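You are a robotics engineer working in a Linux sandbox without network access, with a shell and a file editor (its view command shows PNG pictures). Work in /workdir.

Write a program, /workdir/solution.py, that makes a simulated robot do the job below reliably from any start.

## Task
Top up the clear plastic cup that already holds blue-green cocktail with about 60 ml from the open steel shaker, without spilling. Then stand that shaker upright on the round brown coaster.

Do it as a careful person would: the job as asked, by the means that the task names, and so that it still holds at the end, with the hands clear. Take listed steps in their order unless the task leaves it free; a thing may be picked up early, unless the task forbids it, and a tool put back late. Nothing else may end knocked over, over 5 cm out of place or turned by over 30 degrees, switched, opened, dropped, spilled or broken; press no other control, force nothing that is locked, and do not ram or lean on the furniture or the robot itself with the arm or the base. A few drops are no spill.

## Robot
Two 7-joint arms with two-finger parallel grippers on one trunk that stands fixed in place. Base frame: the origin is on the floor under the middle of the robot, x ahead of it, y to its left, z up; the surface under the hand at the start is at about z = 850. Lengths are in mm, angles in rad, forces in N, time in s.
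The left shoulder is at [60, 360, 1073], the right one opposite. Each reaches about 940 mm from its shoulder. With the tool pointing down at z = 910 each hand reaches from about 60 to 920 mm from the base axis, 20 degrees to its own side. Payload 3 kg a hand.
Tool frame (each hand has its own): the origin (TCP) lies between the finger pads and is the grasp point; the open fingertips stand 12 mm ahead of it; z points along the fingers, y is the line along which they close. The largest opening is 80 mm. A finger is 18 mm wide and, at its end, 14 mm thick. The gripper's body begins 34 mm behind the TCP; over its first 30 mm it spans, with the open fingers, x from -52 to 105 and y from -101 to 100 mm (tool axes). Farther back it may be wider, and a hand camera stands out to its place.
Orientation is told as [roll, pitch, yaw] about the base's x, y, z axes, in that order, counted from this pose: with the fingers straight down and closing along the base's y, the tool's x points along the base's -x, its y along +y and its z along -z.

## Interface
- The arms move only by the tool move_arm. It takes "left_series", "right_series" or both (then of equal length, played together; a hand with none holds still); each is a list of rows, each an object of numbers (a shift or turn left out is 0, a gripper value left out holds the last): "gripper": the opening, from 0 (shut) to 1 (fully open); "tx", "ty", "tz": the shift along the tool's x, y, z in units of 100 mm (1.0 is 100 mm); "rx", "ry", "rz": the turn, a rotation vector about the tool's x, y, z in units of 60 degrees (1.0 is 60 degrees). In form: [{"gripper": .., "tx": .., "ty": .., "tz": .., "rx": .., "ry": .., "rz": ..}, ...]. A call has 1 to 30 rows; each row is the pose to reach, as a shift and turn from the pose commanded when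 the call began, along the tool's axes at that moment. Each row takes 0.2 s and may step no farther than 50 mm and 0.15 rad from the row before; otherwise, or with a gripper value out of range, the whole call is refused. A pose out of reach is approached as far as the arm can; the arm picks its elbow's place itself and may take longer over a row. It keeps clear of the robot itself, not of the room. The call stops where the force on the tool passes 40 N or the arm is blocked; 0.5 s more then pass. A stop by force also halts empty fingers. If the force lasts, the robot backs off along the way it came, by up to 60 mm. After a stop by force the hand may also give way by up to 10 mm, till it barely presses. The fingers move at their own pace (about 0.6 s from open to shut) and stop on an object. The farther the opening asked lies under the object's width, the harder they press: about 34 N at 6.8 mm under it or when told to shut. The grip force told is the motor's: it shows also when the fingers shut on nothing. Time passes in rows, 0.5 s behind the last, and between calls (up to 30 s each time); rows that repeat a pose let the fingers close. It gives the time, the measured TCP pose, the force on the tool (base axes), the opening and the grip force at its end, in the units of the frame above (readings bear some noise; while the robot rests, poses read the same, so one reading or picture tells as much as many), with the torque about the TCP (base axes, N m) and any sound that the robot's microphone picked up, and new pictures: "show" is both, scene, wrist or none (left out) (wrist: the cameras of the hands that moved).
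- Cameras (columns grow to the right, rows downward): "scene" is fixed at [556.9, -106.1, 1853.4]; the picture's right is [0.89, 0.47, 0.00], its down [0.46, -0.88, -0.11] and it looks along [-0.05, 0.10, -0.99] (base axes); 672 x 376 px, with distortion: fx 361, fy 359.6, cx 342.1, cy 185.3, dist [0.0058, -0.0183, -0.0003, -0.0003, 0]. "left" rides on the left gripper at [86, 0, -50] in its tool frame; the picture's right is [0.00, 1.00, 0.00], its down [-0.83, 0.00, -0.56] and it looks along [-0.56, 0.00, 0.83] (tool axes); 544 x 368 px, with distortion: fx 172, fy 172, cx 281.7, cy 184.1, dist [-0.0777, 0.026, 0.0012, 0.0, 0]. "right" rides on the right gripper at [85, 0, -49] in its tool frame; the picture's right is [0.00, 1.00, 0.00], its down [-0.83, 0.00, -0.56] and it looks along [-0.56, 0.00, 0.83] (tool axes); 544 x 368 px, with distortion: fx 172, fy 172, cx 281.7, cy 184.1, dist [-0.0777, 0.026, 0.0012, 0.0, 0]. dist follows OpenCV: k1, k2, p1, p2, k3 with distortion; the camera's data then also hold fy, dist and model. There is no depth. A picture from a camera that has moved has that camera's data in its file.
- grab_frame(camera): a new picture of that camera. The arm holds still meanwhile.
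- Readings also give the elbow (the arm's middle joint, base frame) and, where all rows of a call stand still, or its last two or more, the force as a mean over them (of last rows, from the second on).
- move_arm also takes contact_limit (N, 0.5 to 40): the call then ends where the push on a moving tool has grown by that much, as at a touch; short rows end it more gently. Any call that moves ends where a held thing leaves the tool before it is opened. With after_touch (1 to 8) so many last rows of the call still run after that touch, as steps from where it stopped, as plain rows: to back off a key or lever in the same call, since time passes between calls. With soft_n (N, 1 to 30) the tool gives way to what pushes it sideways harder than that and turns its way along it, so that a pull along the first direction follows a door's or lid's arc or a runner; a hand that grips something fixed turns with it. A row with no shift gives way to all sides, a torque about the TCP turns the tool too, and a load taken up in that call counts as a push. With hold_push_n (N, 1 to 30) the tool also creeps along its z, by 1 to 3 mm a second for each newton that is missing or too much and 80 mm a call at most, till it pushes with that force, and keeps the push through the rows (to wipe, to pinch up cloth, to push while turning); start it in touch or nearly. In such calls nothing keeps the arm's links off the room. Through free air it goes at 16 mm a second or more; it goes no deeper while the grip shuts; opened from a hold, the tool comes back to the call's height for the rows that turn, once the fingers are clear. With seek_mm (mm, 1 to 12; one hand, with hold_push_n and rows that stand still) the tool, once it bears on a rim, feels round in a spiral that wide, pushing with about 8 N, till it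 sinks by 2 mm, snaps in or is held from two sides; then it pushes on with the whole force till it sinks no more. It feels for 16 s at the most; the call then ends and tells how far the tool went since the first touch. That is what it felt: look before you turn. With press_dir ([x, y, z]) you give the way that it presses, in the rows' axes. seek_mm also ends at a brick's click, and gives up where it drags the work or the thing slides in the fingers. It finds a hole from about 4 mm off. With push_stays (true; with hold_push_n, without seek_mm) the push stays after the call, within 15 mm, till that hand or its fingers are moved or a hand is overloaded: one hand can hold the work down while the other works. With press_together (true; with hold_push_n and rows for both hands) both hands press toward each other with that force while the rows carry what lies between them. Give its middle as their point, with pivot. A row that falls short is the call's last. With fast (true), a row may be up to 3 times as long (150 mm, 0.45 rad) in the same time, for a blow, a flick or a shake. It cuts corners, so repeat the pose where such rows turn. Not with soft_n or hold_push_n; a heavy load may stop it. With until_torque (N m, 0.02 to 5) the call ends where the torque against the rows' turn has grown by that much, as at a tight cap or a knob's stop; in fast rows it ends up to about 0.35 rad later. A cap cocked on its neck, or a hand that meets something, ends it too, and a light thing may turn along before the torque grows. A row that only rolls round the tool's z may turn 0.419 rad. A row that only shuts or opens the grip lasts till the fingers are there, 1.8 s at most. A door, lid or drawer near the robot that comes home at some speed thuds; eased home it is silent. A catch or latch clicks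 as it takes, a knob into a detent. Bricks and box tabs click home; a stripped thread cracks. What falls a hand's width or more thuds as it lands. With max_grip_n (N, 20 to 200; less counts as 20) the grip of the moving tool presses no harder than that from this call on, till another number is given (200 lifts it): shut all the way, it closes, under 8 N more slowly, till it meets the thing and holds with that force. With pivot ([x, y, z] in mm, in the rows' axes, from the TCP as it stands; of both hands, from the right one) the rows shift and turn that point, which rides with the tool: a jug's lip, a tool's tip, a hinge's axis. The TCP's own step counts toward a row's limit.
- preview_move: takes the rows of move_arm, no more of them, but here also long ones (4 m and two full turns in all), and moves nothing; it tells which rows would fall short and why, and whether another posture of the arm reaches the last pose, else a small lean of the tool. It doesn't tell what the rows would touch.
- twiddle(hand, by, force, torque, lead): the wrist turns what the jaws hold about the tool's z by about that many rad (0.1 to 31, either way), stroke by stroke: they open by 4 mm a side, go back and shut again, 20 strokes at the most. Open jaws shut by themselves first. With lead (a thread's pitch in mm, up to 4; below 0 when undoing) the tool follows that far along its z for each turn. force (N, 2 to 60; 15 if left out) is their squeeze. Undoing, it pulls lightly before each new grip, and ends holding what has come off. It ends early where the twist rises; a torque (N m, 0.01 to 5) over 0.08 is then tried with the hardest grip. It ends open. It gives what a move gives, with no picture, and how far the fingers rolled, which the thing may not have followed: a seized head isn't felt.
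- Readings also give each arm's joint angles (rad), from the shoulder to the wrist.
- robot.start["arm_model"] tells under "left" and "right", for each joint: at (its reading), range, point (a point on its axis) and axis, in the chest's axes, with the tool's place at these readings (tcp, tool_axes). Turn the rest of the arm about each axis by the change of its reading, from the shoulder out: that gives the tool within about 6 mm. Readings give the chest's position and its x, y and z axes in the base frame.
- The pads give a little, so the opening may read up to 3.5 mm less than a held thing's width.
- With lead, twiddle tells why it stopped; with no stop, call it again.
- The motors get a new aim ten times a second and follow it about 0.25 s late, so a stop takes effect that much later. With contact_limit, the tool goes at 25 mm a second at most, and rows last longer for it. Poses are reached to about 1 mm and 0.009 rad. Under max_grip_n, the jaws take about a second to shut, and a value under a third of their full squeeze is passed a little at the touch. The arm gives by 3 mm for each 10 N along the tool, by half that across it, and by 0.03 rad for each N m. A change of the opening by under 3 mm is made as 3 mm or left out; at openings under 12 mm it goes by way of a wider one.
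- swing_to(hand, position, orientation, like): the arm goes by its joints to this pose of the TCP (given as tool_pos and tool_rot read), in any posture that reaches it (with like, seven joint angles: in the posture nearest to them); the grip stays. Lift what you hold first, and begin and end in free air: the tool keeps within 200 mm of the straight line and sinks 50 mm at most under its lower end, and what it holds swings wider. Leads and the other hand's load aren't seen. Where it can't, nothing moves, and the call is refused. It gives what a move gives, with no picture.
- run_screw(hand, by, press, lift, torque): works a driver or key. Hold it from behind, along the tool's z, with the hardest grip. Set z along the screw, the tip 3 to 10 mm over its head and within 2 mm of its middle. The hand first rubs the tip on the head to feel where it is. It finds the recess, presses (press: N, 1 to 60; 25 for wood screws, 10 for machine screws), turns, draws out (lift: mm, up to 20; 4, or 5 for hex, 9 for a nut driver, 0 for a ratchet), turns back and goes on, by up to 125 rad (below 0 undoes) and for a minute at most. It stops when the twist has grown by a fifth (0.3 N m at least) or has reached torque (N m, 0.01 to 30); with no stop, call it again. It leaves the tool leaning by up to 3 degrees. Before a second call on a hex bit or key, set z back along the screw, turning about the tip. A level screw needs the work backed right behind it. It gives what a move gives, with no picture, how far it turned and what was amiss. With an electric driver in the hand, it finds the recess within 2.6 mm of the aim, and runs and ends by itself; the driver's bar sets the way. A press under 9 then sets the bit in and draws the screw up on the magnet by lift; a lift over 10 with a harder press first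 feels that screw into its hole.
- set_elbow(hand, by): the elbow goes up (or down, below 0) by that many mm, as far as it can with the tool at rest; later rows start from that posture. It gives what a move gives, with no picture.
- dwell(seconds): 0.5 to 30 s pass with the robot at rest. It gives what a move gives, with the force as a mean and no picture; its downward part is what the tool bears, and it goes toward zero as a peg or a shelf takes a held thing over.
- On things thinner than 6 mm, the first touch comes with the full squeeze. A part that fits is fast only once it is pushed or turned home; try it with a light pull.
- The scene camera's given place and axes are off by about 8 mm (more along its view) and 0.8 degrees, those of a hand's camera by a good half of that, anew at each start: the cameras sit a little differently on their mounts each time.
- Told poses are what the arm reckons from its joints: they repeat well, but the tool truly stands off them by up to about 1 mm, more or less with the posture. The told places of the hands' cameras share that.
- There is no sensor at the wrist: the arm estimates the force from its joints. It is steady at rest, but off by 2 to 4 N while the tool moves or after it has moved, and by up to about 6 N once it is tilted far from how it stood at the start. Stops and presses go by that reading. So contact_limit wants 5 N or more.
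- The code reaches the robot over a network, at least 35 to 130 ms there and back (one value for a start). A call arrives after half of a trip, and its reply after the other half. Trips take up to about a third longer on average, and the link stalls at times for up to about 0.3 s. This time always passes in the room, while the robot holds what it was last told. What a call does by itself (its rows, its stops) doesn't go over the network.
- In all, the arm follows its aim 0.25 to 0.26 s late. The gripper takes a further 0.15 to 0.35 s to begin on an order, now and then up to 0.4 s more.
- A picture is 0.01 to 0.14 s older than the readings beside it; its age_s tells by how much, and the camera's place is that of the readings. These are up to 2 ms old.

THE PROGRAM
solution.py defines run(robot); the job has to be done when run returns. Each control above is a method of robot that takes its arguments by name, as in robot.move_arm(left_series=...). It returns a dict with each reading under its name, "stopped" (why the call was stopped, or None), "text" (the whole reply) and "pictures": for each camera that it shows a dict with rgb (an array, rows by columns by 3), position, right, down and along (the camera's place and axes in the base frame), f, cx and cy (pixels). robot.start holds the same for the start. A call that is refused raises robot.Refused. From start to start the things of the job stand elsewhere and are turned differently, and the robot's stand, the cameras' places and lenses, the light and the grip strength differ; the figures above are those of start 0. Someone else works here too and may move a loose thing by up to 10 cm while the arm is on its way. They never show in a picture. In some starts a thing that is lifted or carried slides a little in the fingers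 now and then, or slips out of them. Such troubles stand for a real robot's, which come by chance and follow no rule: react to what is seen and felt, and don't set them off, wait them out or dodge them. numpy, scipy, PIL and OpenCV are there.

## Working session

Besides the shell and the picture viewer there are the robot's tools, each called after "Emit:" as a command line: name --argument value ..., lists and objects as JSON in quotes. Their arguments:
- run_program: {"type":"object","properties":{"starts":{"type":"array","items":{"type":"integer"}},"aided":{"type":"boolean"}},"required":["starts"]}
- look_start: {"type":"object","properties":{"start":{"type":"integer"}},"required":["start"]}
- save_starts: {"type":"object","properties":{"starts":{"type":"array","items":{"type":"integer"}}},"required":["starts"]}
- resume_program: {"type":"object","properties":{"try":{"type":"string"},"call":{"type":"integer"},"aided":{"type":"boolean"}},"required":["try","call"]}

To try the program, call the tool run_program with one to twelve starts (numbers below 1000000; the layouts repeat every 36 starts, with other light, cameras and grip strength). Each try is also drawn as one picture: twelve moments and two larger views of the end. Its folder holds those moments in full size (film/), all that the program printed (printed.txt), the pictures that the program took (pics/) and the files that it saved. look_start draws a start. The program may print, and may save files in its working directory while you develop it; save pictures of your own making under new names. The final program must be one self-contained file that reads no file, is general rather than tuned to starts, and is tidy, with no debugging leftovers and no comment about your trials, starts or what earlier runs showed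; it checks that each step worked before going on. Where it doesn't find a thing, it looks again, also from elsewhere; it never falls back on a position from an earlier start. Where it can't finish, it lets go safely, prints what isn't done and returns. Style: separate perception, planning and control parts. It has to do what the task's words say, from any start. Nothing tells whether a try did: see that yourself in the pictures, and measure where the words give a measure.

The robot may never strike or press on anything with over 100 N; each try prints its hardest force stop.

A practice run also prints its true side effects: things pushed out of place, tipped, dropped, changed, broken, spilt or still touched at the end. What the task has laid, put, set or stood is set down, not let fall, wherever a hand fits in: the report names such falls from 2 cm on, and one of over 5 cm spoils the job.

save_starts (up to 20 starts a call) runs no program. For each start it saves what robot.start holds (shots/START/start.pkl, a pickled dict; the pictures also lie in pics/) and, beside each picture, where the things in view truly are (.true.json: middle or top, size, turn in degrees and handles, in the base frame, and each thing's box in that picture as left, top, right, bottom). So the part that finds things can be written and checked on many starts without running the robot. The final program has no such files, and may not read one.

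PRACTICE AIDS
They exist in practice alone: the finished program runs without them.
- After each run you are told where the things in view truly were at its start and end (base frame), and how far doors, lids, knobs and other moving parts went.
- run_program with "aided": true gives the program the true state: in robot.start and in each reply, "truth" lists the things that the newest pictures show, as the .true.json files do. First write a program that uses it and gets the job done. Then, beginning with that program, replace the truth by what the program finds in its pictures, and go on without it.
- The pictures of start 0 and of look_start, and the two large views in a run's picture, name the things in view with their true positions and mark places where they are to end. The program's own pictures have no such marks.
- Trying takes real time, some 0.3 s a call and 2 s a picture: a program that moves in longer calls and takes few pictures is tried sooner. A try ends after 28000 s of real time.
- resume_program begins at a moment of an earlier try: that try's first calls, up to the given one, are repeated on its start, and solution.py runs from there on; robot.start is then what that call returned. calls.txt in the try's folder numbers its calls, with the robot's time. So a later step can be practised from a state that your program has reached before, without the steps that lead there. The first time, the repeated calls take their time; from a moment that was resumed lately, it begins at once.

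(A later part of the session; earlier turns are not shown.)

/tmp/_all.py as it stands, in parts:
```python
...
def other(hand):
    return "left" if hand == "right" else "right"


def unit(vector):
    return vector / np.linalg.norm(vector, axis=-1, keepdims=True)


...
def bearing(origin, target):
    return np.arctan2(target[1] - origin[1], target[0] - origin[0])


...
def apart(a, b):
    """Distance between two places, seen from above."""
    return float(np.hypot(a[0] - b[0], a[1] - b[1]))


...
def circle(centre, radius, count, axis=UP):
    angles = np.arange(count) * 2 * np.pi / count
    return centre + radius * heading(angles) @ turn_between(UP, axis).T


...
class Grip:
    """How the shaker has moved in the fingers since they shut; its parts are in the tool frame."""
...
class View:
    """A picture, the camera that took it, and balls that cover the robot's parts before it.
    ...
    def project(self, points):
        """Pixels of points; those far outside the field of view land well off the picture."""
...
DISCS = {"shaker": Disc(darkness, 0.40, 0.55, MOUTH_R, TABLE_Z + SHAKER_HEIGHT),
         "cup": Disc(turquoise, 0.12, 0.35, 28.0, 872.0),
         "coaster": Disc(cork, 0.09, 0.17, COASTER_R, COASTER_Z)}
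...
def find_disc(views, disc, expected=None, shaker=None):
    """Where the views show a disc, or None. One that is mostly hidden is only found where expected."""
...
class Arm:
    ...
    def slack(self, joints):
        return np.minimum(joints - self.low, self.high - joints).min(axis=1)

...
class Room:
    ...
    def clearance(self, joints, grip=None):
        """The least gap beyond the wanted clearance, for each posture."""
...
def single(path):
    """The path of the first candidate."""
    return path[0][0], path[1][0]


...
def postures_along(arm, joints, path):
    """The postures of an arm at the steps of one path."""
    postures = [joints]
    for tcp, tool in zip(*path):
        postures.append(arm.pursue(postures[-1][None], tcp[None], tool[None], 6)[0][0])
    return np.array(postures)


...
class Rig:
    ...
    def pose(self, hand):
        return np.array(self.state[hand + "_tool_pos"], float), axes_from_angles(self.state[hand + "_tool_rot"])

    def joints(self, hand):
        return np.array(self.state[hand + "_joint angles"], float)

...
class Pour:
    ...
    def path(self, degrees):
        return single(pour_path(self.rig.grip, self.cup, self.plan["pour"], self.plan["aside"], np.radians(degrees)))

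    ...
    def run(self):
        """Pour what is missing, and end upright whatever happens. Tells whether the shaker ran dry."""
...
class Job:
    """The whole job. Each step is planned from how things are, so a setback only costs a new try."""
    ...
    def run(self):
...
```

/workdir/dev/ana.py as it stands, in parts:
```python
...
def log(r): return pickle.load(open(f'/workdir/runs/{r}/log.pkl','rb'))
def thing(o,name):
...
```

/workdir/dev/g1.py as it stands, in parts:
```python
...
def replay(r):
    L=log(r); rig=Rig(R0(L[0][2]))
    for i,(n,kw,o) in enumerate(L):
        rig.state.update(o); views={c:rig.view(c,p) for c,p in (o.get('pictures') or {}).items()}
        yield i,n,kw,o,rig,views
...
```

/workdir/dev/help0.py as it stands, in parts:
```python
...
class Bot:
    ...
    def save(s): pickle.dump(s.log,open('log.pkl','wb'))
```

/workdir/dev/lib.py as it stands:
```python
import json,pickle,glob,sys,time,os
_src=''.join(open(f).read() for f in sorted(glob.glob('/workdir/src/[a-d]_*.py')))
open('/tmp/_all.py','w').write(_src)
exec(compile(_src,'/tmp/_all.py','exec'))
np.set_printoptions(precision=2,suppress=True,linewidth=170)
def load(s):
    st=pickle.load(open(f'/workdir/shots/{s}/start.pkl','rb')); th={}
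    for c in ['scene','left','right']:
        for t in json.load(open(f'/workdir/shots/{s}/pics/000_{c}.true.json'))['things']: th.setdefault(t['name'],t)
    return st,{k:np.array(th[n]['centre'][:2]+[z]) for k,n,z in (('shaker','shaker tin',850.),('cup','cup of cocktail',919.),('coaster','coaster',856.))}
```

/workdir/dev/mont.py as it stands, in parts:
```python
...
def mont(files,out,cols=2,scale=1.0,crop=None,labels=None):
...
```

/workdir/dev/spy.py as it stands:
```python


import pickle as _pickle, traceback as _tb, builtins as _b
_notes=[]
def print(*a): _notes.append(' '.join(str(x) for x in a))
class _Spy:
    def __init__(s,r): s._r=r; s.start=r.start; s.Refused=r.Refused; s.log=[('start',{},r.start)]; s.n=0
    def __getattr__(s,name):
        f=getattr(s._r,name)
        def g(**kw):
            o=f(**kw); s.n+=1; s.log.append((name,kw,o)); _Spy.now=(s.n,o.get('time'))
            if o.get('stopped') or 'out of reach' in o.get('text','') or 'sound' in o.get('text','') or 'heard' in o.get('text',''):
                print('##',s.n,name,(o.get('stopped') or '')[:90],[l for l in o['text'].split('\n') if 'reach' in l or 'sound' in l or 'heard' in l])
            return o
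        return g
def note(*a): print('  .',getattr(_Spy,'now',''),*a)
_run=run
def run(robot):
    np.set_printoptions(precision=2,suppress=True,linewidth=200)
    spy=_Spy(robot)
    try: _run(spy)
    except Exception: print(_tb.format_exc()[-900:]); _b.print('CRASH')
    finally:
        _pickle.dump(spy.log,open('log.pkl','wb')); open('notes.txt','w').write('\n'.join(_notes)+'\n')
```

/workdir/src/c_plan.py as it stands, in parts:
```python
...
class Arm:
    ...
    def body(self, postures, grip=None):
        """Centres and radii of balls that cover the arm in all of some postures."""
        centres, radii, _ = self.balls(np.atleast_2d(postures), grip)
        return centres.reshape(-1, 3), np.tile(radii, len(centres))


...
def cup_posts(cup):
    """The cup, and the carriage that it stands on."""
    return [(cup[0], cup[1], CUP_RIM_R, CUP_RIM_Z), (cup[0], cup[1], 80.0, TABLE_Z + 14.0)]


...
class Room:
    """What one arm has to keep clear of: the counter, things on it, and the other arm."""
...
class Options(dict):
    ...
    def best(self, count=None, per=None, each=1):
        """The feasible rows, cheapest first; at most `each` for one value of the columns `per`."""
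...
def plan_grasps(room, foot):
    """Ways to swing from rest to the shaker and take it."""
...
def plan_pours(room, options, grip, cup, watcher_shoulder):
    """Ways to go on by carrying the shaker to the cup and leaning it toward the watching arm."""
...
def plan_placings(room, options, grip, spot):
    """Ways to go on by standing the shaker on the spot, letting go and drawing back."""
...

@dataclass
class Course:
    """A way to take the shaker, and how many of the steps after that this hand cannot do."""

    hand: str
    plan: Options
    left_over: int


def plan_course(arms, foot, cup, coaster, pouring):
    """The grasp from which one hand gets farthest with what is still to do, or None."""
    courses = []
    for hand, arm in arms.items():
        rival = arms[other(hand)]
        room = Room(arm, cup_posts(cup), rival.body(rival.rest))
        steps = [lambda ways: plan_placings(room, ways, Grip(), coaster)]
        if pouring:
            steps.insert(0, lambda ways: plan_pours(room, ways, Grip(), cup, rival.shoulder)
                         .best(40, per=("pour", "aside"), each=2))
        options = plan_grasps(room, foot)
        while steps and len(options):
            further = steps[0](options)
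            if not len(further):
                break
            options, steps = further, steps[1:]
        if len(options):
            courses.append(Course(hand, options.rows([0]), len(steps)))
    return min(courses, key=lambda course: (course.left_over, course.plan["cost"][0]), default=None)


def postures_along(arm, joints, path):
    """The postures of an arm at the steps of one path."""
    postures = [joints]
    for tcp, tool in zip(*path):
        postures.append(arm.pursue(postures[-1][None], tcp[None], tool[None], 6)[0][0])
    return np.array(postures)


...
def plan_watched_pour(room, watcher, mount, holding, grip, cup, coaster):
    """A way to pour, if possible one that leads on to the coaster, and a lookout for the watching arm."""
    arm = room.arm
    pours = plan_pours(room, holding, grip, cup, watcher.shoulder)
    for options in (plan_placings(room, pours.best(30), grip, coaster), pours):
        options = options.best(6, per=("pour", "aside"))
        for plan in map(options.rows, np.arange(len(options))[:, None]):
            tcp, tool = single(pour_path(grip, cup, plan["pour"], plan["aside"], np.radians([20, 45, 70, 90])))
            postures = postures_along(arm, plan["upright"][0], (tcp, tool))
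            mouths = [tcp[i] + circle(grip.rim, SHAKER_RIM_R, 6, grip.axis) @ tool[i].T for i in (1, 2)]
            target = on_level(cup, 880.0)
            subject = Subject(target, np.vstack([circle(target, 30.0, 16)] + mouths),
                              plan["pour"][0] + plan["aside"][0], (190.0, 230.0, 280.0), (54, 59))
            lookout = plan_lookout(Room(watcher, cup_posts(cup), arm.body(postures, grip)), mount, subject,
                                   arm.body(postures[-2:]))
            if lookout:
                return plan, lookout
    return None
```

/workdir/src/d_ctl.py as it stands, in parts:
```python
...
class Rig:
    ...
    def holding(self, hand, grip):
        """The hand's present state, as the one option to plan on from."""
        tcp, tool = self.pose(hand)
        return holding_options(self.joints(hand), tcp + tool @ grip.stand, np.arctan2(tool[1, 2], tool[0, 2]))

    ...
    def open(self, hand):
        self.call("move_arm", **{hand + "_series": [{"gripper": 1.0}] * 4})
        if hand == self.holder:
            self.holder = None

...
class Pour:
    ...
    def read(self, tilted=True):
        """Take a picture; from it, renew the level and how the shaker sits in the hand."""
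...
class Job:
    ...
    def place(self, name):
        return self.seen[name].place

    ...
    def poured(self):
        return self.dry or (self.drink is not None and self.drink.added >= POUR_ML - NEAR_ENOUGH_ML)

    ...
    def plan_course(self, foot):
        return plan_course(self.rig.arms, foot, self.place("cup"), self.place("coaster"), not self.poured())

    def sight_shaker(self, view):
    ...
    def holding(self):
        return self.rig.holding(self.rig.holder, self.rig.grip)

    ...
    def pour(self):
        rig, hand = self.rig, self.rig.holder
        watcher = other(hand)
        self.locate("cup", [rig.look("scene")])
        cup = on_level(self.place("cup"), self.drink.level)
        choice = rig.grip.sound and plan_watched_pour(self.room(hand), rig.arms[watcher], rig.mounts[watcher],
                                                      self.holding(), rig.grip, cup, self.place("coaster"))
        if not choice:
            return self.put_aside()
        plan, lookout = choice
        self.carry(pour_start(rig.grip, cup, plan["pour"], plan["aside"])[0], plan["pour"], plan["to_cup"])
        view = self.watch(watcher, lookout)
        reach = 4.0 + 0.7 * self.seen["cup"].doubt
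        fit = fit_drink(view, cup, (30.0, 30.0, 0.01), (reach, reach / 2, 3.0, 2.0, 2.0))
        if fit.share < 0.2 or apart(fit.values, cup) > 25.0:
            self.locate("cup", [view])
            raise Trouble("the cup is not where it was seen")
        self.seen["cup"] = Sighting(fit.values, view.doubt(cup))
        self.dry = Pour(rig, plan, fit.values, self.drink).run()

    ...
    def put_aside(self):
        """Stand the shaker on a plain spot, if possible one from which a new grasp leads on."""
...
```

```bash
cd /workdir && python3 - <<'E'
import re
p='src/c_plan.py'; s=open(p).read()
a=s.index('@dataclass\nclass Course:'); b=s.index('def postures_along')
s=s[:a]+s[b:]
s=s.replace('''    pours = plan_pours(room, holding, grip, cup, watcher.shoulder)
    for options in (plan_placings(room, pours.best(30), grip, coaster), pours):
''','''    pours = plan_pours(room, holding, grip, cup, watcher.shoulder).best(40, per=("pour", "aside"), each=2)
    for options in (plan_placings(room, pours, grip, coaster), pours):
''').replace('(190.0, 230.0, 280.0), (54, 59))','(190.0, 230.0, 280.0, 330.0), (54, 59))')
s+='''

@dataclass
class Course:
    """A way to take the shaker, and how many of the steps after that this hand cannot do."""

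    hand: str
    plan: Options
    left_over: int


def plan_course(arms, mounts, foot, cup, coaster, pouring):
    """The grasp from which one hand gets farthest with what is still to do, or None."""
    courses = []
    for hand, arm in arms.items():
        rival = arms[other(hand)]
        room = Room(arm, cup_posts(cup), rival.body(rival.rest))
        grasps = plan_grasps(room, foot)
        if not grasps:
            continue
        if pouring:
            plan, _ = plan_watched_pour(room, rival, mounts[rival.hand], grasps, Grip(), cup, coaster)
        else:
            plan = plan_placings(room, grasps, Grip(), coaster)
        left_over = int("place" not in plan) if plan else 1 + pouring
        courses.append(Course(hand, (plan or grasps).best(1), left_over))
    return min(courses, key=lambda course: (course.left_over, course.plan["cost"][0]), default=None)
'''
s=s.replace('''                return plan, lookout
    return None
''','''                return plan, lookout
    return None, None
''')
open(p,'w').write(s)
p='src/d_ctl.py'; s=open(p).read()
s=s.replace('''        return plan_course(self.rig.arms, foot, self.place("cup"), self.place("coaster"), not self.poured())
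''','''        return plan_course(self.rig.arms, self.rig.mounts, foot, self.place("cup"), self.place("coaster"),
                           not self.poured())
''')
s=s.replace('''        choice = rig.grip.sound and plan_watched_pour(self.room(hand), rig.arms[watcher], rig.mounts[watcher],
                                                      self.holding(), rig.grip, cup, self.place("coaster"))
        if not choice:
            return self.put_aside()
        plan, lookout = choice
''','''        plan, lookout = plan_watched_pour(self.room(hand), rig.arms[watcher], rig.mounts[watcher],
                                          self.holding(), rig.grip, cup, self.place("coaster"))
        if not plan or not rig.grip.sound:
            return self.put_aside()
''')
open(p,'w').write(s)
E
timeout 570 python3 dev/off.py 21 11 31 20 35 0 6 25 | sed 's/survey:0//; s/inspect_cup:0//'; dev/build.sh spy.py
```

```text
21 t=107 calls 48 pics 33 off 0 | look_at/r:0   take:7(left) pour:3 look_at/r:1 put_on_coaster:1 Poured about 56 ml.
11 t=137 calls 60 pics 40 off 0 | look_at/r:0   take:2(right) pour:1 put_aside:1 put_on_coaster:1 survey:0 take:1(left) look_at/r:1 put_on_coaster:1 Poured about 56 ml.
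31 t=152 calls 71 pics 40 off 0 | look_at/r:0   take:2(right) pour:1 put_aside:2 put_on_coaster:3 survey:0 take:2(left) look_at/r:0 put_on_coaster:0 Poured about 56 ml.
20 t=111 calls 50 pics 33 off 0 | look_at/r:0   take:3(right) pour:1 look_at/l:0 put_on_coaster:0 Poured about 56 ml.
35 t=118 calls 55 pics 33 off 0 | look_at/r:0   take:3(right) pour:1 look_at/l:0 put_on_coaster:1 Poured about 56 ml.
0 t=107 calls 48 pics 33 off 0 | look_at/r:0   take:7(left) pour:1 look_at/r:0 put_on_coaster:1 Poured about 56 ml.
6 t=112 calls 53 pics 33 off 0 | look_at/r:0   take:2(right) pour:1 look_at/l:0 put_on_coaster:0 Poured about 56 ml.
25 t=115 calls 54 pics 33 off 0 | look_at/r:0   take:3(right) pour:2 look_at/l:0 put_on_coaster:1 Poured about 56 ml.
built
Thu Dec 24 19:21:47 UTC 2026
```

Emit:
run_program --starts '[5,15,17,11,31,21]' --aided true

```text
start 5: the program ran to its end; ended at 117 s after 91 calls; force stops 0; side effects: none; picture: runs/010_start5/film.png
truly, at the start (base frame, mm): shaker tin middle [603.0, -132.0, 920.0], turned 83.0 degrees; cup of cocktail middle [706.0, -252.0, 882.0], turned -90.0 degrees; coaster middle [736.0, -80.0, 853.0], turned -56.0 degrees; fifth lane button middle [458.0, -310.0, 853.0], slid to -0.0 (shut 0.0, open 3.0); fourth lane button middle [434.0, -6.0, 853.0], slid to -0.0 (shut 0.0, open 3.0); third lane button middle [438.0, 292.0, 853.0], slid to -0.0 (shut 0.0, open 3.0); sixth lane button middle [492.0, -605.0, 853.0], slid to -0.0 (shut 0.0, open 3.0)
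truly, at the end (base frame, mm): shaker tin middle [735.0, -85.0, 926.0], turned 82.0 degrees; cup of cocktail middle [706.0, -252.0, 882.0], turned -90.0 degrees; coaster middle [736.0, -80.0, 853.0], turned -56.0 degrees; sixth lane button middle [492.0, -605.0, 853.0], slid to -0.0 (shut 0.0, open 3.0); fifth lane button middle [458.0, -310.0, 853.0], slid to -0.0 (shut 0.0, open 3.0); third lane button middle [438.0, 292.0, 853.0], slid to -0.0 (shut 0.0, open 3.0)
truly, parts that move: fifth lane button slides from 0 (shut) to 3 (open) mm: -0 at the start, -0 to -0 on the way, -0 at the end; fourth lane button slides from 0 (shut) to 3 (open) mm: -0 at the start, -0 to -0 on the way, -0 at the end; third lane button slides from 0 (shut) to 3 (open) mm: -0 at the start, -0 to -0 on the way, -0 at the end; sixth lane button slides from 0 (shut) to 3 (open) mm: -0 at the start, -0 to -0 on the way, -0 at the end; second lane button slides from 0 (shut) to 3 (open) mm: -0 at the start, -0 to -0 on the way, -0 at the end; fifth lane carriage slides from 0 (shut) to 674 (open) mm: 600 at the start, 600 to 600 on the way, 600 at the end

start 15: the program ran to its end; ended at 134 s after 91 calls; force stops 0; side effects: none; picture: runs/010_start15/film.png
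truly, at the start (base frame, mm): shaker tin middle [559.0, -122.0, 920.0], turned -177.0 degrees; cup of cocktail middle [706.0, -252.0, 882.0], turned -90.0 degrees; coaster middle [534.0, 146.0, 853.0], turned -146.0 degrees; fifth lane carriage middle [684.0, -258.0, 843.0], slid to 600.0 (shut 0.0, open 674.0); fifth lane button middle [458.0, -310.0, 853.0], slid to -0.0 (shut 0.0, open 3.0); fourth lane button middle [434.0, -6.0, 853.0], slid to -0.0 (shut 0.0, open 3.0); third lane button middle [438.0, 292.0, 853.0], slid to -0.0 (shut 0.0, open 3.0)
truly, at the end (base frame, mm): shaker tin middle [532.0, 136.0, 926.0], turned -178.0 degrees; cup of cocktail middle [706.0, -252.0, 882.0], turned -90.0 degrees; coaster middle [534.0, 145.0, 853.0], turned -146.0 degrees; second lane button middle [474.0, 574.0, 853.0], slid to -0.0 (shut 0.0, open 3.0); sixth lane button middle [492.0, -605.0, 853.0], slid to -0.0 (shut 0.0, open 3.0); fifth lane button middle [458.0, -310.0, 853.0], slid to -0.0 (shut 0.0, open 3.0); third lane button middle [438.0, 292.0, 853.0], slid to -0.0 (shut 0.0, open 3.0)
truly, parts that move: fifth lane carriage slides from 0 (shut) to 674 (open) mm: 600 at the start, 600 to 600 on the way, 600 at the end; fifth lane button slides from 0 (shut) to 3 (open) mm: -0 at the start, -0 to -0 on the way, -0 at the end; fourth lane button slides from 0 (shut) to 3 (open) mm: -0 at the start, -0 to -0 on the way, -0 at the end; third lane button slides from 0 (shut) to 3 (open) mm: -0 at the start, -0 to -0 on the way, -0 at the end; sixth lane button slides from 0 (shut) to 3 (open) mm: -0 at the start, -0 to -0 on the way, -0 at the end; second lane button slides from 0 (shut) to 3 (open) mm: -0 at the start, -0 to -0 on the way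, -0 at the end

start 17: the program ran to its end; ended at 115 s after 85 calls; force stops 0; side effects: none; picture: runs/010_start17/film.png
truly, at the start (base frame, mm): shaker tin middle [645.0, -93.0, 920.0], turned -76.0 degrees; cup of cocktail middle [656.0, -202.0, 882.0], turned -90.0 degrees; coaster middle [935.0, 239.0, 853.0], turned -135.0 degrees; fourth lane button middle [384.0, 44.0, 853.0], slid to -0.0 (shut 0.0, open 3.0); third lane button middle [388.0, 342.0, 853.0], slid to -0.0 (shut 0.0, open 3.0); fifth lane carriage middle [634.0, -208.0, 843.0], slid to 600.0 (shut 0.0, open 674.0); fifth lane button middle [408.0, -260.0, 853.0], slid to -0.0 (shut 0.0, open 3.0)
truly, at the end (base frame, mm): shaker tin middle [935.0, 237.0, 926.0], turned -48.0 degrees; cup of cocktail middle [656.0, -202.0, 882.0], turned -90.0 degrees; coaster middle [935.0, 238.0, 853.0], turned -135.0 degrees; sixth lane button middle [442.0, -555.0, 853.0], slid to -0.0 (shut 0.0, open 3.0); third lane button middle [388.0, 342.0, 853.0], slid to -0.0 (shut 0.0, open 3.0); fifth lane button middle [408.0, -260.0, 853.0], slid to -0.0 (shut 0.0, open 3.0)
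truly, parts that move: fourth lane button slides from 0 (shut) to 3 (open) mm: -0 at the start, -0 to -0 on the way, -0 at the end; third lane button slides from 0 (shut) to 3 (open) mm: -0 at the start, -0 to -0 on the way, -0 at the end; fifth lane carriage slides from 0 (shut) to 674 (open) mm: 600 at the start, 600 to 600 on the way, 600 at the end; fifth lane button slides from 0 (shut) to 3 (open) mm: -0 at the start, -0 to -0 on the way, -0 at the end; sixth lane button slides from 0 (shut) to 3 (open) mm: -0 at the start, -0 to -0 on the way, -0 at the end; second lane button slides from 0 (shut) to 3 (open) mm: -0 at the start, -0 to -0 on the way, -0 at the end; fourth lane carriage slides from 0 (shut) to 685 (open) mm: 0 at the start, 0 to 0 on the way, 0 at the end; third lane carriage slides from 0 (shut) to 671 (open) mm: 0 at the start, 0 to 0 on the way, 0 at the end

start 11: the program ran to its end; ended at 139 s after 55 calls; force stops 0; side effects: none; picture: runs/010_start11/film.png
truly, at the start (base frame, mm): shaker tin middle [882.0, -96.0, 920.0], turned 69.0 degrees; cup of cocktail middle [706.0, -302.0, 882.0], turned -90.0 degrees; coaster middle [849.0, 145.0, 853.0], turned 144.0 degrees; third lane button middle [438.0, 242.0, 853.0], slid to -0.0 (shut 0.0, open 3.0); fourth lane button middle [434.0, -56.0, 853.0], slid to -0.0 (shut 0.0, open 3.0); fifth lane carriage middle [684.0, -308.0, 843.0], slid to 600.0 (shut 0.0, open 674.0); fifth lane button middle [458.0, -360.0, 853.0], slid to -0.0 (shut 0.0, open 3.0)
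truly, at the end (base frame, mm): shaker tin middle [882.0, -96.0, 920.0], turned 69.0 degrees; cup of cocktail middle [706.0, -302.0, 882.0], turned -90.0 degrees; coaster middle [849.0, 145.0, 853.0], turned 144.0 degrees; second lane button middle [474.0, 524.0, 853.0], slid to -0.0 (shut 0.0, open 3.0); fifth lane button middle [458.0, -360.0, 853.0], slid to -0.0 (shut 0.0, open 3.0); sixth lane button middle [492.0, -655.0, 853.0], slid to -0.0 (shut 0.0, open 3.0); third lane button middle [438.0, 242.0, 853.0], slid to -0.0 (shut 0.0, open 3.0)
truly, parts that move: third lane button slides from 0 (shut) to 3 (open) mm: -0 at the start, -0 to -0 on the way, -0 at the end; fourth lane button slides from 0 (shut) to 3 (open) mm: -0 at the start, -0 to -0 on the way, -0 at the end; fifth lane carriage slides from 0 (shut) to 674 (open) mm: 600 at the start, 600 to 600 on the way, 600 at the end; fifth lane button slides from 0 (shut) to 3 (open) mm: -0 at the start, -0 to -0 on the way, -0 at the end; sixth lane button slides from 0 (shut) to 3 (open) mm: -0 at the start, -0 to -0 on the way, -0 at the end; second lane button slides from 0 (shut) to 3 (open) mm: -0 at the start, -0 to -0 on the way, -0 at the end

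start 31: the program ran to its end; ended at 172 s after 130 calls; force stops 0; side effects: none; picture: runs/010_start31/film.png
truly, at the start (base frame, mm): shaker tin middle [919.0, -75.0, 920.0], turned 1.0 degrees; cup of cocktail middle [606.0, -252.0, 882.0], turned -90.0 degrees; coaster middle [881.0, 245.0, 853.0], turned 164.0 degrees; fifth lane carriage middle [584.0, -258.0, 843.0], slid to 600.0 (shut 0.0, open 674.0); third lane button middle [338.0, 292.0, 853.0], slid to -0.0 (shut 0.0, open 3.0)
truly, at the end (base frame, mm): shaker tin middle [875.0, 238.0, 926.0], turned -13.0 degrees; cup of cocktail middle [606.0, -252.0, 882.0], turned -90.0 degrees; coaster middle [881.0, 245.0, 853.0], turned 164.0 degrees; sixth lane button middle [392.0, -605.0, 853.0], slid to -0.0 (shut 0.0, open 3.0); fifth lane button middle [358.0, -310.0, 853.0], slid to -0.0 (shut 0.0, open 3.0); third lane button middle [338.0, 292.0, 853.0], slid to -0.0 (shut 0.0, open 3.0)
truly, parts that move: fifth lane carriage slides from 0 (shut) to 674 (open) mm: 600 at the start, 600 to 600 on the way, 600 at the end; third lane button slides from 0 (shut) to 3 (open) mm: -0 at the start, -0 to -0 on the way, -0 at the end; sixth lane button slides from 0 (shut) to 3 (open) mm: -0 at the start, -0 to -0 on the way, -0 at the end; fifth lane button slides from 0 (shut) to 3 (open) mm: -0 at the start, -0 to -0 on the way, -0 at the end; second lane button slides from 0 (shut) to 3 (open) mm: -0 at the start, -0 to -0 on the way, -0 at the end; sixth lane carriage slides from 0 (shut) to 684 (open) mm: 0 at the start, 0 to 0 on the way, 0 at the end; fourth lane carriage slides from 0 (shut) to 685 (open) mm: 0 at the start, 0 to 0 on the way, 0 at the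 end; fourth lane button slides from 0 (shut) to 3 (open) mm: -0 at the start, -0 to -0 on the way, -0 at the end

start 21: the program ran to its end; ended at 118 s after 95 calls; force stops 0; side effects: none; picture: runs/010_start21/film.png
truly, at the start (base frame, mm): shaker tin middle [668.0, -163.0, 920.0], turned -8.0 degrees; cup of cocktail middle [706.0, -302.0, 882.0], turned -90.0 degrees; coaster middle [591.0, 77.0, 853.0], turned 33.0 degrees; third lane button middle [438.0, 242.0, 853.0], slid to -0.0 (shut 0.0, open 3.0); fourth lane button middle [434.0, -56.0, 853.0], slid to -0.0 (shut 0.0, open 3.0); fifth lane button middle [458.0, -360.0, 853.0], slid to -0.0 (shut 0.0, open 3.0); fifth lane carriage middle [684.0, -308.0, 843.0], slid to 600.0 (shut 0.0, open 674.0)
truly, at the end (base frame, mm): shaker tin middle [584.0, 71.0, 926.0], turned -6.0 degrees; cup of cocktail middle [706.0, -302.0, 882.0], turned -90.0 degrees; coaster middle [591.0, 77.0, 853.0], turned 33.0 degrees; second lane button middle [474.0, 524.0, 853.0], slid to -0.0 (shut 0.0, open 3.0); fifth lane button middle [458.0, -360.0, 853.0], slid to -0.0 (shut 0.0, open 3.0); sixth lane button middle [492.0, -655.0, 853.0], slid to -0.0 (shut 0.0, open 3.0); third lane button middle [438.0, 242.0, 853.0], slid to -0.0 (shut 0.0, open 3.0)
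truly, parts that move: third lane button slides from 0 (shut) to 3 (open) mm: -0 at the start, -0 to -0 on the way, -0 at the end; fourth lane button slides from 0 (shut) to 3 (open) mm: -0 at the start, -0 to -0 on the way, -0 at the end; fifth lane button slides from 0 (shut) to 3 (open) mm: -0 at the start, -0 to -0 on the way, -0 at the end; fifth lane carriage slides from 0 (shut) to 674 (open) mm: 600 at the start, 600 to 600 on the way, 600 at the end; sixth lane button slides from 0 (shut) to 3 (open) mm: -0 at the start, -0 to -0 on the way, -0 at the end; second lane button slides from 0 (shut) to 3 (open) mm: -0 at the start, -0 to -0 on the way, -0 at the end
```

```bash
cd /workdir && for r in runs/010_*; do echo "== $r"; cat $r/notes.txt | cut -c1-260; done; python3 dev/ev.py 010_start5 010_start15 010_start17 010_start21 010_start31 | cut -c1-170
```

```text
== runs/010_start11
Setback: the way to the shaker is not clear.
Setback: the way to the shaker is not clear.
Setback: the way to the shaker is not clear.
Setback: the way to the shaker is not clear.
Setback: the way to the shaker is not clear.
Setback: the way to the shaker is not clear.
Poured about 0 ml.
Not done: the cup did not get the 60 ml asked for.
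Not done: the shaker does not stand on the coaster.
== runs/010_start15
Setback: the shaker slid down in the fingers (left hand).
Setback: the shaker slid down in the fingers (left hand).
## 82 move_arm stopped in row 17 (left hand): the force on the tool changed by as much as was asked; the  []
Poured about 58 ml.
== runs/010_start17
Poured about 60 ml.
== runs/010_start21
## 86 move_arm stopped in row 12 (left hand): the force on the tool changed by as much as was asked; the  []
Poured about 65 ml.
== runs/010_start31
## 88 move_arm stopped in row 14 (right hand): the force on the tool changed by as much as was asked; the []
## 121 move_arm stopped in row 13 (left hand): the force on the tool changed by as much as was asked; the  []
Poured about 66 ml.
== runs/010_start5
Poured about 64 ml.
010_start5
   GRASP left 18 39.0 c [14.5  0.1  6. ] gap 74.9 41.2 tilt 0 0 z 920.0
   slip left 22 44.0 c [18.   0.5  6.2] gap 74.4 39.6 tilt 2 0 z 954.0
010_start15
   GRASP left 18 42.5 c [14.1  0.1  5.4] gap 74.9 40.3 tilt 0 0 z 920.0
   slip left 21 48.2 c [-15.3   1.3   8.6] gap 78.8 40.0 tilt 3 0 z 922.0
   slip left 23 51.9 c [-22.6   1.3   8.6] gap 80.0 39.3 tilt 4 0 z 943.0
   slip left 32 67.2 c [-22.7   0.6   9.1] gap 80.0 39.6 tilt 36 35 z 953.0
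   slip left 50 78.0 c [-21.3   1.   10.8] gap 79.6 39.1 tilt 75 76 z 964.0
   slip left 63 89.8 c [-21.8   1.   10.7] gap 79.6 38.5 tilt 1 0 z 955.0
   slip left 71 101.5 c [-14.9   0.5  10.4] gap 78.8 34.9 tilt 2 0 z 959.0
010_start17
   GRASP left 18 38.7 c [14.4  0.2  5.3] gap 75.1 27.0 tilt 0 0 z 920.0
   slip left 20 42.2 c [14.6  0.3  5.6] gap 74.9 26.3 tilt 2 0 z 950.0
   slip left 44 61.1 c [16.8 -0.   8.1] gap 74.6 25.2 tilt 78 76 z 964.0
   slip left 64 79.6 c [21.4 -0.6  8.6] gap 73.9 23.6 tilt 6 0 z 956.0
   slip left 65 81.8 c [24.8 -0.1  9.4] gap 73.7 22.2 tilt 8 0 z 961.0
010_start21
   GRASP left 18 36.4 c [13.8  0.5  5. ] gap 75.5 44.7 tilt 0 0 z 920.0
   slip left 60 70.8 c [14.  -0.   5.4] gap 75.2 44.3 tilt 82 82 z 966.0
010_start31
   GRASP right 18 31.4 c [13.9  0.1  4.8] gap 76.2 19.5 tilt 0 0 z 920.0
   GRASP left 104 131.8 c [13.5 -0.   4.3] gap 76.5 20.0 tilt 0 0 z 920.0
```

```bash
cd /workdir && cat > dev/rp.py <<'E'
# replay a logged run through the present code as long as its calls match
import os; os.environ['OMP_NUM_THREADS']='1'
import sys; sys.path.insert(0,'/workdir/dev')
import lib
from ana import *
class End(BaseException): pass
class Replay:
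    class Refused(Exception): pass
    def __init__(s,r,upto=None): s.L=log(r); s.start=s.L[0][2]; s.i=0; s.upto=upto or len(s.L)-1
    def __getattr__(s,name):
        def g(**kw):
            s.i+=1
            if s.i>s.upto or s.L[s.i][0]!=name: print('END at',s.i,name); raise End
            return s.L[s.i][2]
        return g
    def true(s,name):
        for i in range(s.i,-1,-1):
            t=thing(s.L[i][2],name)
            if t: return np.array(t['centre'])
def play(r,upto=None,hook=None):
    rp=Replay(r,upto); j=Job(rp)
    if hook: hook(j,rp)
    try: j.run()
    except End: pass
    return j,rp
E
cat > /tmp/a.py <<'E'
import sys; sys.path.insert(0,'/workdir/dev')
from rp import *
def hook(j,rp):
    F=Room.follow
    def f(self,joints,path,grip=None,leeway=0.0):
        r=F(self,joints,path,grip,leeway)
        if leeway:
            print(rp.i,'joints',joints[0],'planned',j.c.plan['entry'][0],np.degrees(j.c.plan['grasp']),j.c.plan['cost'],j.place('shaker'),r[1])
            P=postures_along(self.arm,joints[0],single(path))
            print(self.clearance(P),self.arm.slack(P)); print(P)
        return r
    Room.follow=f
    pc=j.plan_course
    def g(foot): j.c=pc(foot); print(foot); return j.c
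    j.plan_course=g
play('010_start11',20,hook)
E
python3 /tmp/a.py; head -20 runs/010_start11/calls.txt | cut -c1-120
```

```text
[864.26 -77.23 850.  ]
13 joints [ 0.44  0.66 -0.12  1.45  2.09  0.81  0.9 ] planned [ 0.44  0.66 -0.11  1.45  2.09  0.81  0.9 ] [-58.52] [0.66] [881.61 -97.93 992.3 ] [inf]
[235.56 190.69 147.85 108.17  67.78  39.86] [0.77 0.74 0.71 0.63 0.5  0.11]
[[ 0.44  0.66 -0.12  1.45  2.09  0.81  0.9 ]
 [ 0.46  0.85 -0.11  1.25  2.12  0.77  0.9 ]
 [ 0.46  0.96 -0.1   1.14  2.15  0.77  0.87]
 [ 0.47  1.09 -0.1   1.01  2.17  0.76  0.87]
 [ 0.47  1.23 -0.1   0.87  2.18  0.75  0.87]
 [ 0.54  1.62 -0.45  0.24  2.26  0.63  1.24]]
Setback: the way to the shaker is not clear.
[864.41 -77.22 850.  ]
END at 21 grab_frame
1 2.6 s swing_to
2 4.9 s swing_to
3 4.9 s grab_frame
4 5.0 s grab_frame
5 5.1 s grab_frame
6 8.8 s swing_to
7 11.3 s move_arm
8 11.3 s grab_frame
9 13.6 s move_arm
10 16.5 s swing_to
11 29.4 s swing_to
12 30.2 s move_arm
13 30.2 s grab_frame
14 31.9 s move_arm
15 35.7 s swing_to
16 35.8 s grab_frame
17 35.8 s grab_frame
18 35.9 s grab_frame
19 52.9 s swing_to
20 53.7 s move_arm
```

```bash
cd /workdir && cat > /tmp/a.py <<'E'
import sys; sys.path.insert(0,'/workdir/dev')
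from g1 import *
NM={'shaker':'shaker tin','cup':'cup of cocktail','coaster':'coaster'}
for r in sys.argv[1:]:
    L=log(r); T={}
    for i,n,kw,o,rig,views in replay(r):
        for k in NM:
            for oo in (L[0][2],o):
                t=thing(oo,NM[k])
                if t: T[k]=np.array(t['centre'])
        if i>5: break
        for c,v in views.items():
            if i==0: continue
            out=[]
            for k in NM:
                f=find_disc([v],DISCS[k])
                out.append(f"{k} "+('-' if f is None else f"{(f.place-T[k])[:2].round(0)} doubt {f.doubt:.0f}"))
            print(r,c,' | '.join(out))
E
python3 /tmp/a.py 010_start11 010_start31 010_start21 010_start15 010_start5 010_start17
```

```text
010_start11 scene shaker [1. 3.] doubt 26 | cup [-2. -1.] doubt 30 | coaster [-2.  8.] doubt 30
010_start11 right shaker [-592. -248.] doubt 35 | cup - | coaster [-1.  2.] doubt 18
010_start11 left shaker [-18.  19.] doubt 16 | cup [-31.  67.] doubt 18 | coaster -
010_start31 scene shaker [16. -9.] doubt 41 | cup [17. -7.] doubt 43 | coaster [ 16. -11.] doubt 44
010_start31 right shaker [-657. -265.] doubt 35 | cup [4. 4.] doubt 35 | coaster [-15. -14.] doubt 20
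010_start31 left shaker [-5.  6.] doubt 17 | cup [-9. 16.] doubt 17 | coaster [-6.  5.] doubt 15
010_start21 scene shaker [-1. 11.] doubt 25 | cup [-2. 14.] doubt 29 | coaster [-2. 12.] doubt 30
010_start21 right shaker [-8. -5.] doubt 11 | cup - | coaster [-10. -11.] doubt 15
010_start21 left shaker [-5. -4.] doubt 16 | cup - | coaster [-7. -1.] doubt 13
010_start15 scene shaker [-9.  5.] doubt 26 | cup [-10.   9.] doubt 30 | coaster [-8.  1.] doubt 31
010_start15 right shaker [-3. -3.] doubt 10 | cup - | coaster [-4. -8.] doubt 15
010_start15 left shaker [ 5. -4.] doubt 14 | cup [-17.  39.] doubt 18 | coaster [-0.  1.] doubt 12
010_start5 scene shaker [-9.  1.] doubt 24 | cup [-11.   2.] doubt 28 | coaster [-10.  -1.] doubt 28
010_start5 right shaker [ 0. -2.] doubt 11 | cup - | coaster [-2. -4.] doubt 14
010_start5 left shaker [-2. -1.] doubt 15 | cup - | coaster [-5.  0.] doubt 16
010_start17 scene shaker [18. 12.] doubt 28 | cup [19. 16.] doubt 33 | coaster [25. 14.] doubt 33
010_start17 right shaker [-3. -7.] doubt 12 | cup - | coaster [-12. -20.] doubt 20
010_start17 left shaker [-3.  1.] doubt 14 | cup [-26.  22.] doubt 35 | coaster [-11.   1.] doubt 16
```

```bash
cd /workdir && cat > /tmp/a.py <<'E'
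import os; os.environ['OMP_NUM_THREADS']='1'
import sys; sys.path.insert(0,'/workdir/dev')
from lib import *
out=[]
for s in range(72):
    st,T=load(s)
    v=View(st['pictures']['scene'])
    e={}
    for k in T:
        f=find_disc([v],DISCS[k]); e[k]=np.full(2,np.nan) if f is None or f.doubt==35 or apart(f.place,T[k])>80 else (f.place-T[k])[:2]
    out.append(np.r_[e['cup'],e['shaker']-e['cup'],e['coaster']-e['cup'],np.linalg.norm(v.position-T['cup']),v.position[2]])
o=np.array(out); print(np.isnan(o).sum(0)); print(np.nanmean(o,0),np.nanstd(o,0),np.nanmax(abs(o),0),sep='\n')
print(np.nanmax(np.hypot(o[:,0],o[:,1])/o[:,6]),np.nanmax(np.hypot(o[:,2],o[:,3])/o[:,6]),np.nanmax(np.hypot(o[:,4],o[:,5])/o[:,6]))
E
python3 /tmp/a.py
```

```text
[5 5 5 5 5 5 0 0]
[  -0.19    0.81    0.61   -1.14    0.79   -1.25 1033.97 1879.22]
[ 10.66   8.35   2.79   2.02   4.03   4.82 130.09 102.42]
[  25.41   22.76    7.63    5.53   12.25   11.47 1515.32 2254.7 ]
0.02634611447808552 0.007664615229539218 0.01310563986372419
```

```bash
cd /workdir && ls runs/010_start11/pics | head -12; cat dev/mont.py; python3 - <<'E'
import sys; sys.path.insert(0,'/workdir/dev')
from ana import *
L=log('010_start11')
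ims=[L[3][2]['pictures']['scene']['rgb'],L[4][2]['pictures']['right']['rgb'],L[5][2]['pictures']['left']['rgb'],L[8][2]['pictures']['right']['rgb']]
from PIL import Image
W=Image.new('RGB',(1220,750))
for im,p in zip(ims,[(0,0),(674,0),(0,380),(674,380)]): W.paste(Image.fromarray(im),p)
W.save('/tmp/m.png')
P=np.array([[load(s)[1][k][:2] for k in ('shaker','cup','coaster')] for s in range(36)]); print(P.min(0),P.max(0))
E
```

```text
000_left.json
000_left.png
000_right.json
000_right.png
000_scene.json
000_scene.png
003_scene.json
003_scene.png
004_right.json
004_right.png
005_left.json
005_left.png
import cv2,numpy as np,sys
def mont(files,out,cols=2,scale=1.0,crop=None,labels=None):
    ims=[]
    for i,f in enumerate(files):
        im=cv2.imread(f) if isinstance(f,str) else f
        if crop: im=im[crop[1]:crop[3],crop[0]:crop[2]]
        im=cv2.resize(im,None,fx=scale,fy=scale,interpolation=cv2.INTER_CUBIC)
        lab=labels[i] if labels else (f.split('/')[-1] if isinstance(f,str) else '')
        cv2.putText(im,str(lab),(3,14),0,.45,(0,255,255),1); ims.append(im)
    h=max(i.shape[0] for i in ims); w=max(i.shape[1] for i in ims)
    ims=[cv2.copyMakeBorder(i,0,h-i.shape[0],0,w-i.shape[1],cv2.BORDER_CONSTANT) for i in ims]
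    while len(ims)%cols: ims.append(np.zeros_like(ims[0]))
    cv2.imwrite(out,np.vstack([np.hstack(ims[i:i+cols]) for i in range(0,len(ims),cols)]))
if __name__=='__main__':
    mont(sys.argv[4:],sys.argv[1],int(sys.argv[2]),float(sys.argv[3]))
[[ 378. -289.]
 [ 606. -302.]
 [ 347.  -80.]] [[ 919.  -18.]
 [ 756. -202.]
 [ 948.  463.]]
```

View /tmp/m.png

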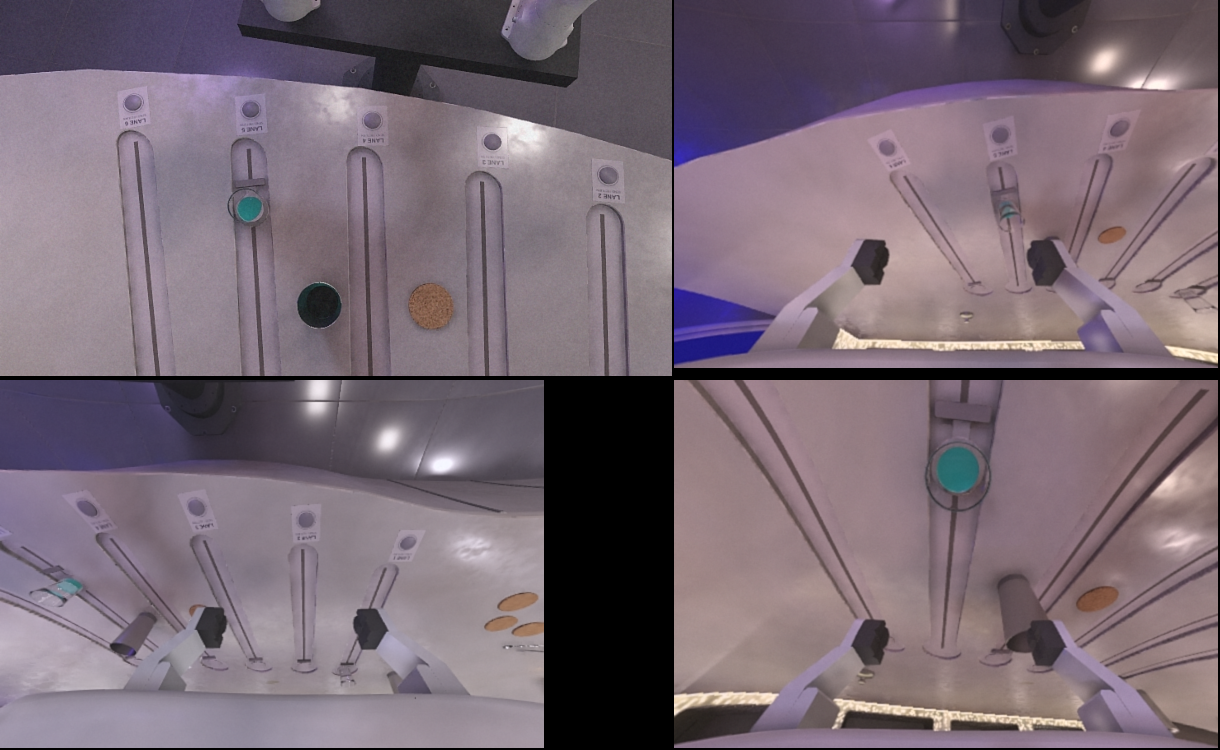

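```bash
cd /workdir && cat > /tmp/a.py <<'E'
import sys; sys.path.insert(0,'/workdir/dev')
from rp import *
NM={'shaker':'shaker tin','cup':'cup of cocktail','coaster':'coaster'}
ims=[]
def hook(j,rp):
    lo=j.locate
    def g(name,views):
        r=lo(name,views)
        if rp.i>5 and (name=='coaster' or rp.i>60 or name=='cup'):
            p=j.place(name); d=[(np.linalg.norm(v.position-p).round(),np.degrees(np.arcsin(unit(v.position-p)[2])).round(),np.degrees(bearing(p,v.position)).round()) for v in views]
            print('  ',rp.i,name,r,(p-rp.true(NM[name]))[:2].round(1),'doubt',round(j.seen[name].doubt,1),np.array(d).tolist())
            if name=='coaster' and j.rig.holder and rp.L[rp.i-1][2]['pictures'] and len(views)==2 and views[1].rgb.shape[1]>600:
                im=views[0].rgb[...,::-1].astype(np.uint8).copy()
                for u,v in views[0].project(circle(p,50,40)): cv2.circle(im,(int(u),int(v)),0,(0,255,0))
                ims.append(im)
        return r
    j.locate=g
    sd=j.set_down
    def h(spot,az):
        tcp,tool=j.rig.pose(j.rig.holder); print('   set_down grip',j.rig.grip,'centre err',(tcp+tool@(j.rig.grip.foot+70*j.rig.grip.axis)-rp.true('shaker tin')).round(1)); sd(spot,az)
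    j.set_down=h
for r in sys.argv[1:]:
    print(r); play(r,None,hook)
mont(ims,'/tmp/m.png',3,.9,labels=sys.argv[1:]+['']*5)
E
python3 /tmp/a.py 010_start5 010_start15 010_start17 010_start21 010_start31 | grep -v '^Poured'
```

```text
010_start5
   10 cup True [-1.  -1.4] doubt 5.2 [[262.0, 78.0, -176.0]]
   19 cup True [-0.9 -1.3] doubt 5.2 [[929.0, 78.0, 74.0]]
   73 coaster True [-3.  -3.4] doubt 14.3 [[925.0, 88.0, 41.0], [710.0, 36.0, -137.0]]
   80 coaster True [-3.4 -2.1] doubt 6.0 [[300.0, 38.0, -157.0], [925.0, 88.0, 39.0]]
   set_down grip Grip(rise=np.float64(1.6313759818982114), aside=np.float64(1.7399659722804475), lean=np.float64(0.06700954877970823)) centre err [-1.5  0.7 -2. ]
   88 shaker True [ 0.3 -4.2] doubt 4.8 [[242.0, 50.0, 107.0]]
   88 coaster True [-2.9 -3. ] doubt 6.1 [[352.0, 65.0, 107.0], [300.0, 38.0, -158.0]]
010_start15
   10 cup True [-1.4 -1. ] doubt 5.2 [[260.0, 80.0, 176.0]]
   19 cup True [-1.3 -1. ] doubt 5.2 [[999.0, 79.0, 98.0]]
Setback: the shaker slid down in the fingers (left hand).
   22 cup True [-1.3 -1. ] doubt 5.2 [[999.0, 79.0, 98.0]]
Setback: the shaker slid down in the fingers (left hand).
   24 cup True [-1.3 -1. ] doubt 5.2 [[999.0, 79.0, 98.0]]
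   68 coaster True [-4.3 -7.7] doubt 15.5 [[1029.0, 76.0, -54.0], [775.0, 33.0, -110.0]]
   80 coaster True [-4.  -2.3] doubt 6.0 [[302.0, 38.0, -148.0], [1030.0, 76.0, -55.0]]
   set_down grip Grip(rise=np.float64(-38.72302644167544), aside=np.float64(-0.5226153644242344), lean=np.float64(0.06074603227280157)) centre err [-0.5  5.  -9.7]
   88 shaker True [ 2.6 -2.4] doubt 4.8 [[239.0, 51.0, 106.0]]
   88 coaster True [-3.6 -2.4] doubt 6.1 [[350.0, 66.0, 106.0], [302.0, 38.0, -149.0]]
010_start17
   10 cup True [-1.  -1.6] doubt 5.1 [[257.0, 85.0, 168.0]]
   19 cup True [-0.8 -1.5] doubt 5.1 [[1089.0, 66.0, 108.0]]
   62 coaster True [24.7 14. ] doubt 33.0 [[1102.0, 66.0, -176.0], [1062.0, 24.0, -132.0]]
   74 coaster True [-3.1 -1.2] doubt 5.6 [[277.0, 41.0, -126.0], [1091.0, 67.0, -178.0]]
   set_down grip Grip(rise=np.float64(1.4694083837782208), aside=np.float64(0.8445451775253263), lean=np.float64(0.06519243990077814)) centre err [-3.9  2.8 -8.6]
   82 shaker True [ 5.3 -2.2] doubt 4.6 [[230.0, 51.0, 136.0]]
   82 coaster True [-3.1 -1. ] doubt 5.6 [[342.0, 67.0, 134.0], [277.0, 41.0, -127.0]]
010_start21
   10 cup True [-3.7 -2.7] doubt 5.2 [[258.0, 73.0, -168.0]]
   19 cup True [-4.  -2.8] doubt 5.2 [[966.0, 78.0, 73.0]]
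   72 coaster True [-11.4 -11.7] doubt 14.9 [[992.0, 75.0, -43.0], [733.0, 35.0, -116.0]]
   84 coaster True [-6.8 -5.1] doubt 6.2 [[306.0, 37.0, -140.0], [992.0, 75.0, -45.0]]
   set_down grip Grip(rise=0.0, aside=0.0, lean=0.0) centre err [-0.4  0.7  0.1]
   92 shaker True [ 2.8 -5.4] doubt 4.7 [[236.0, 51.0, 101.0]]
   92 coaster True [-6.7 -5.1] doubt 6.1 [[347.0, 66.0, 101.0], [306.0, 37.0, -140.0]]
010_start31
   10 cup True [-3.1 -1. ] doubt 5.1 [[257.0, 84.0, -151.0]]
   19 cup True [-2.9 -1. ] doubt 5.1 [[1425.0, 70.0, 124.0]]
   77 coaster True [-5.5  5.5] doubt 14.9 [[1467.0, 68.0, -169.0], [735.0, 35.0, 158.0]]
   set_down grip Grip(rise=np.float64(-1.638460072508901), aside=np.float64(0.6418971727609472), lean=np.float64(-0.012548350889192636)) centre err [-0.3 -0.7 -1.1]
   96 shaker True [-4.1 -2. ] doubt 9.6 [[1269.0, 75.0, 121.0], [476.0, 37.0, -121.0], [704.0, 24.0, 107.0]]
   96 cup True [11.9 11.4] doubt 11.1 [[1425.0, 70.0, 127.0], [557.0, 47.0, -143.0], [874.0, 28.0, 113.0]]
   96 coaster True [-5.3  5.5] doubt 14.9 [[1467.0, 68.0, -169.0], [1005.0, 25.0, -128.0], [735.0, 35.0, 159.0]]
   99 shaker True [ 0. -1.] doubt 4.4 [[223.0, 52.0, 103.0]]
   101 shaker True [ 0.2 -0.1] doubt 2.0 [[102.0, 26.0, 102.0]]
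   106 coaster True [-15.  -14.3] doubt 19.9 [[1462.0, 68.0, -171.0], [986.0, 25.0, -128.0]]
   119 coaster True [-6.8 -6.5] doubt 6.0 [[308.0, 37.0, -143.0], [1466.0, 68.0, -170.0]]
   set_down grip Grip(rise=0.0, aside=0.0, lean=0.0) centre err [-0.4  0.2  0. ]
   127 shaker True [ 1.9 -4.5] doubt 4.6 [[230.0, 52.0, 102.0]]
   127 coaster True [-6.5 -6.4] doubt 6.2 [[344.0, 67.0, 101.0], [308.0, 37.0, -143.0]]
```

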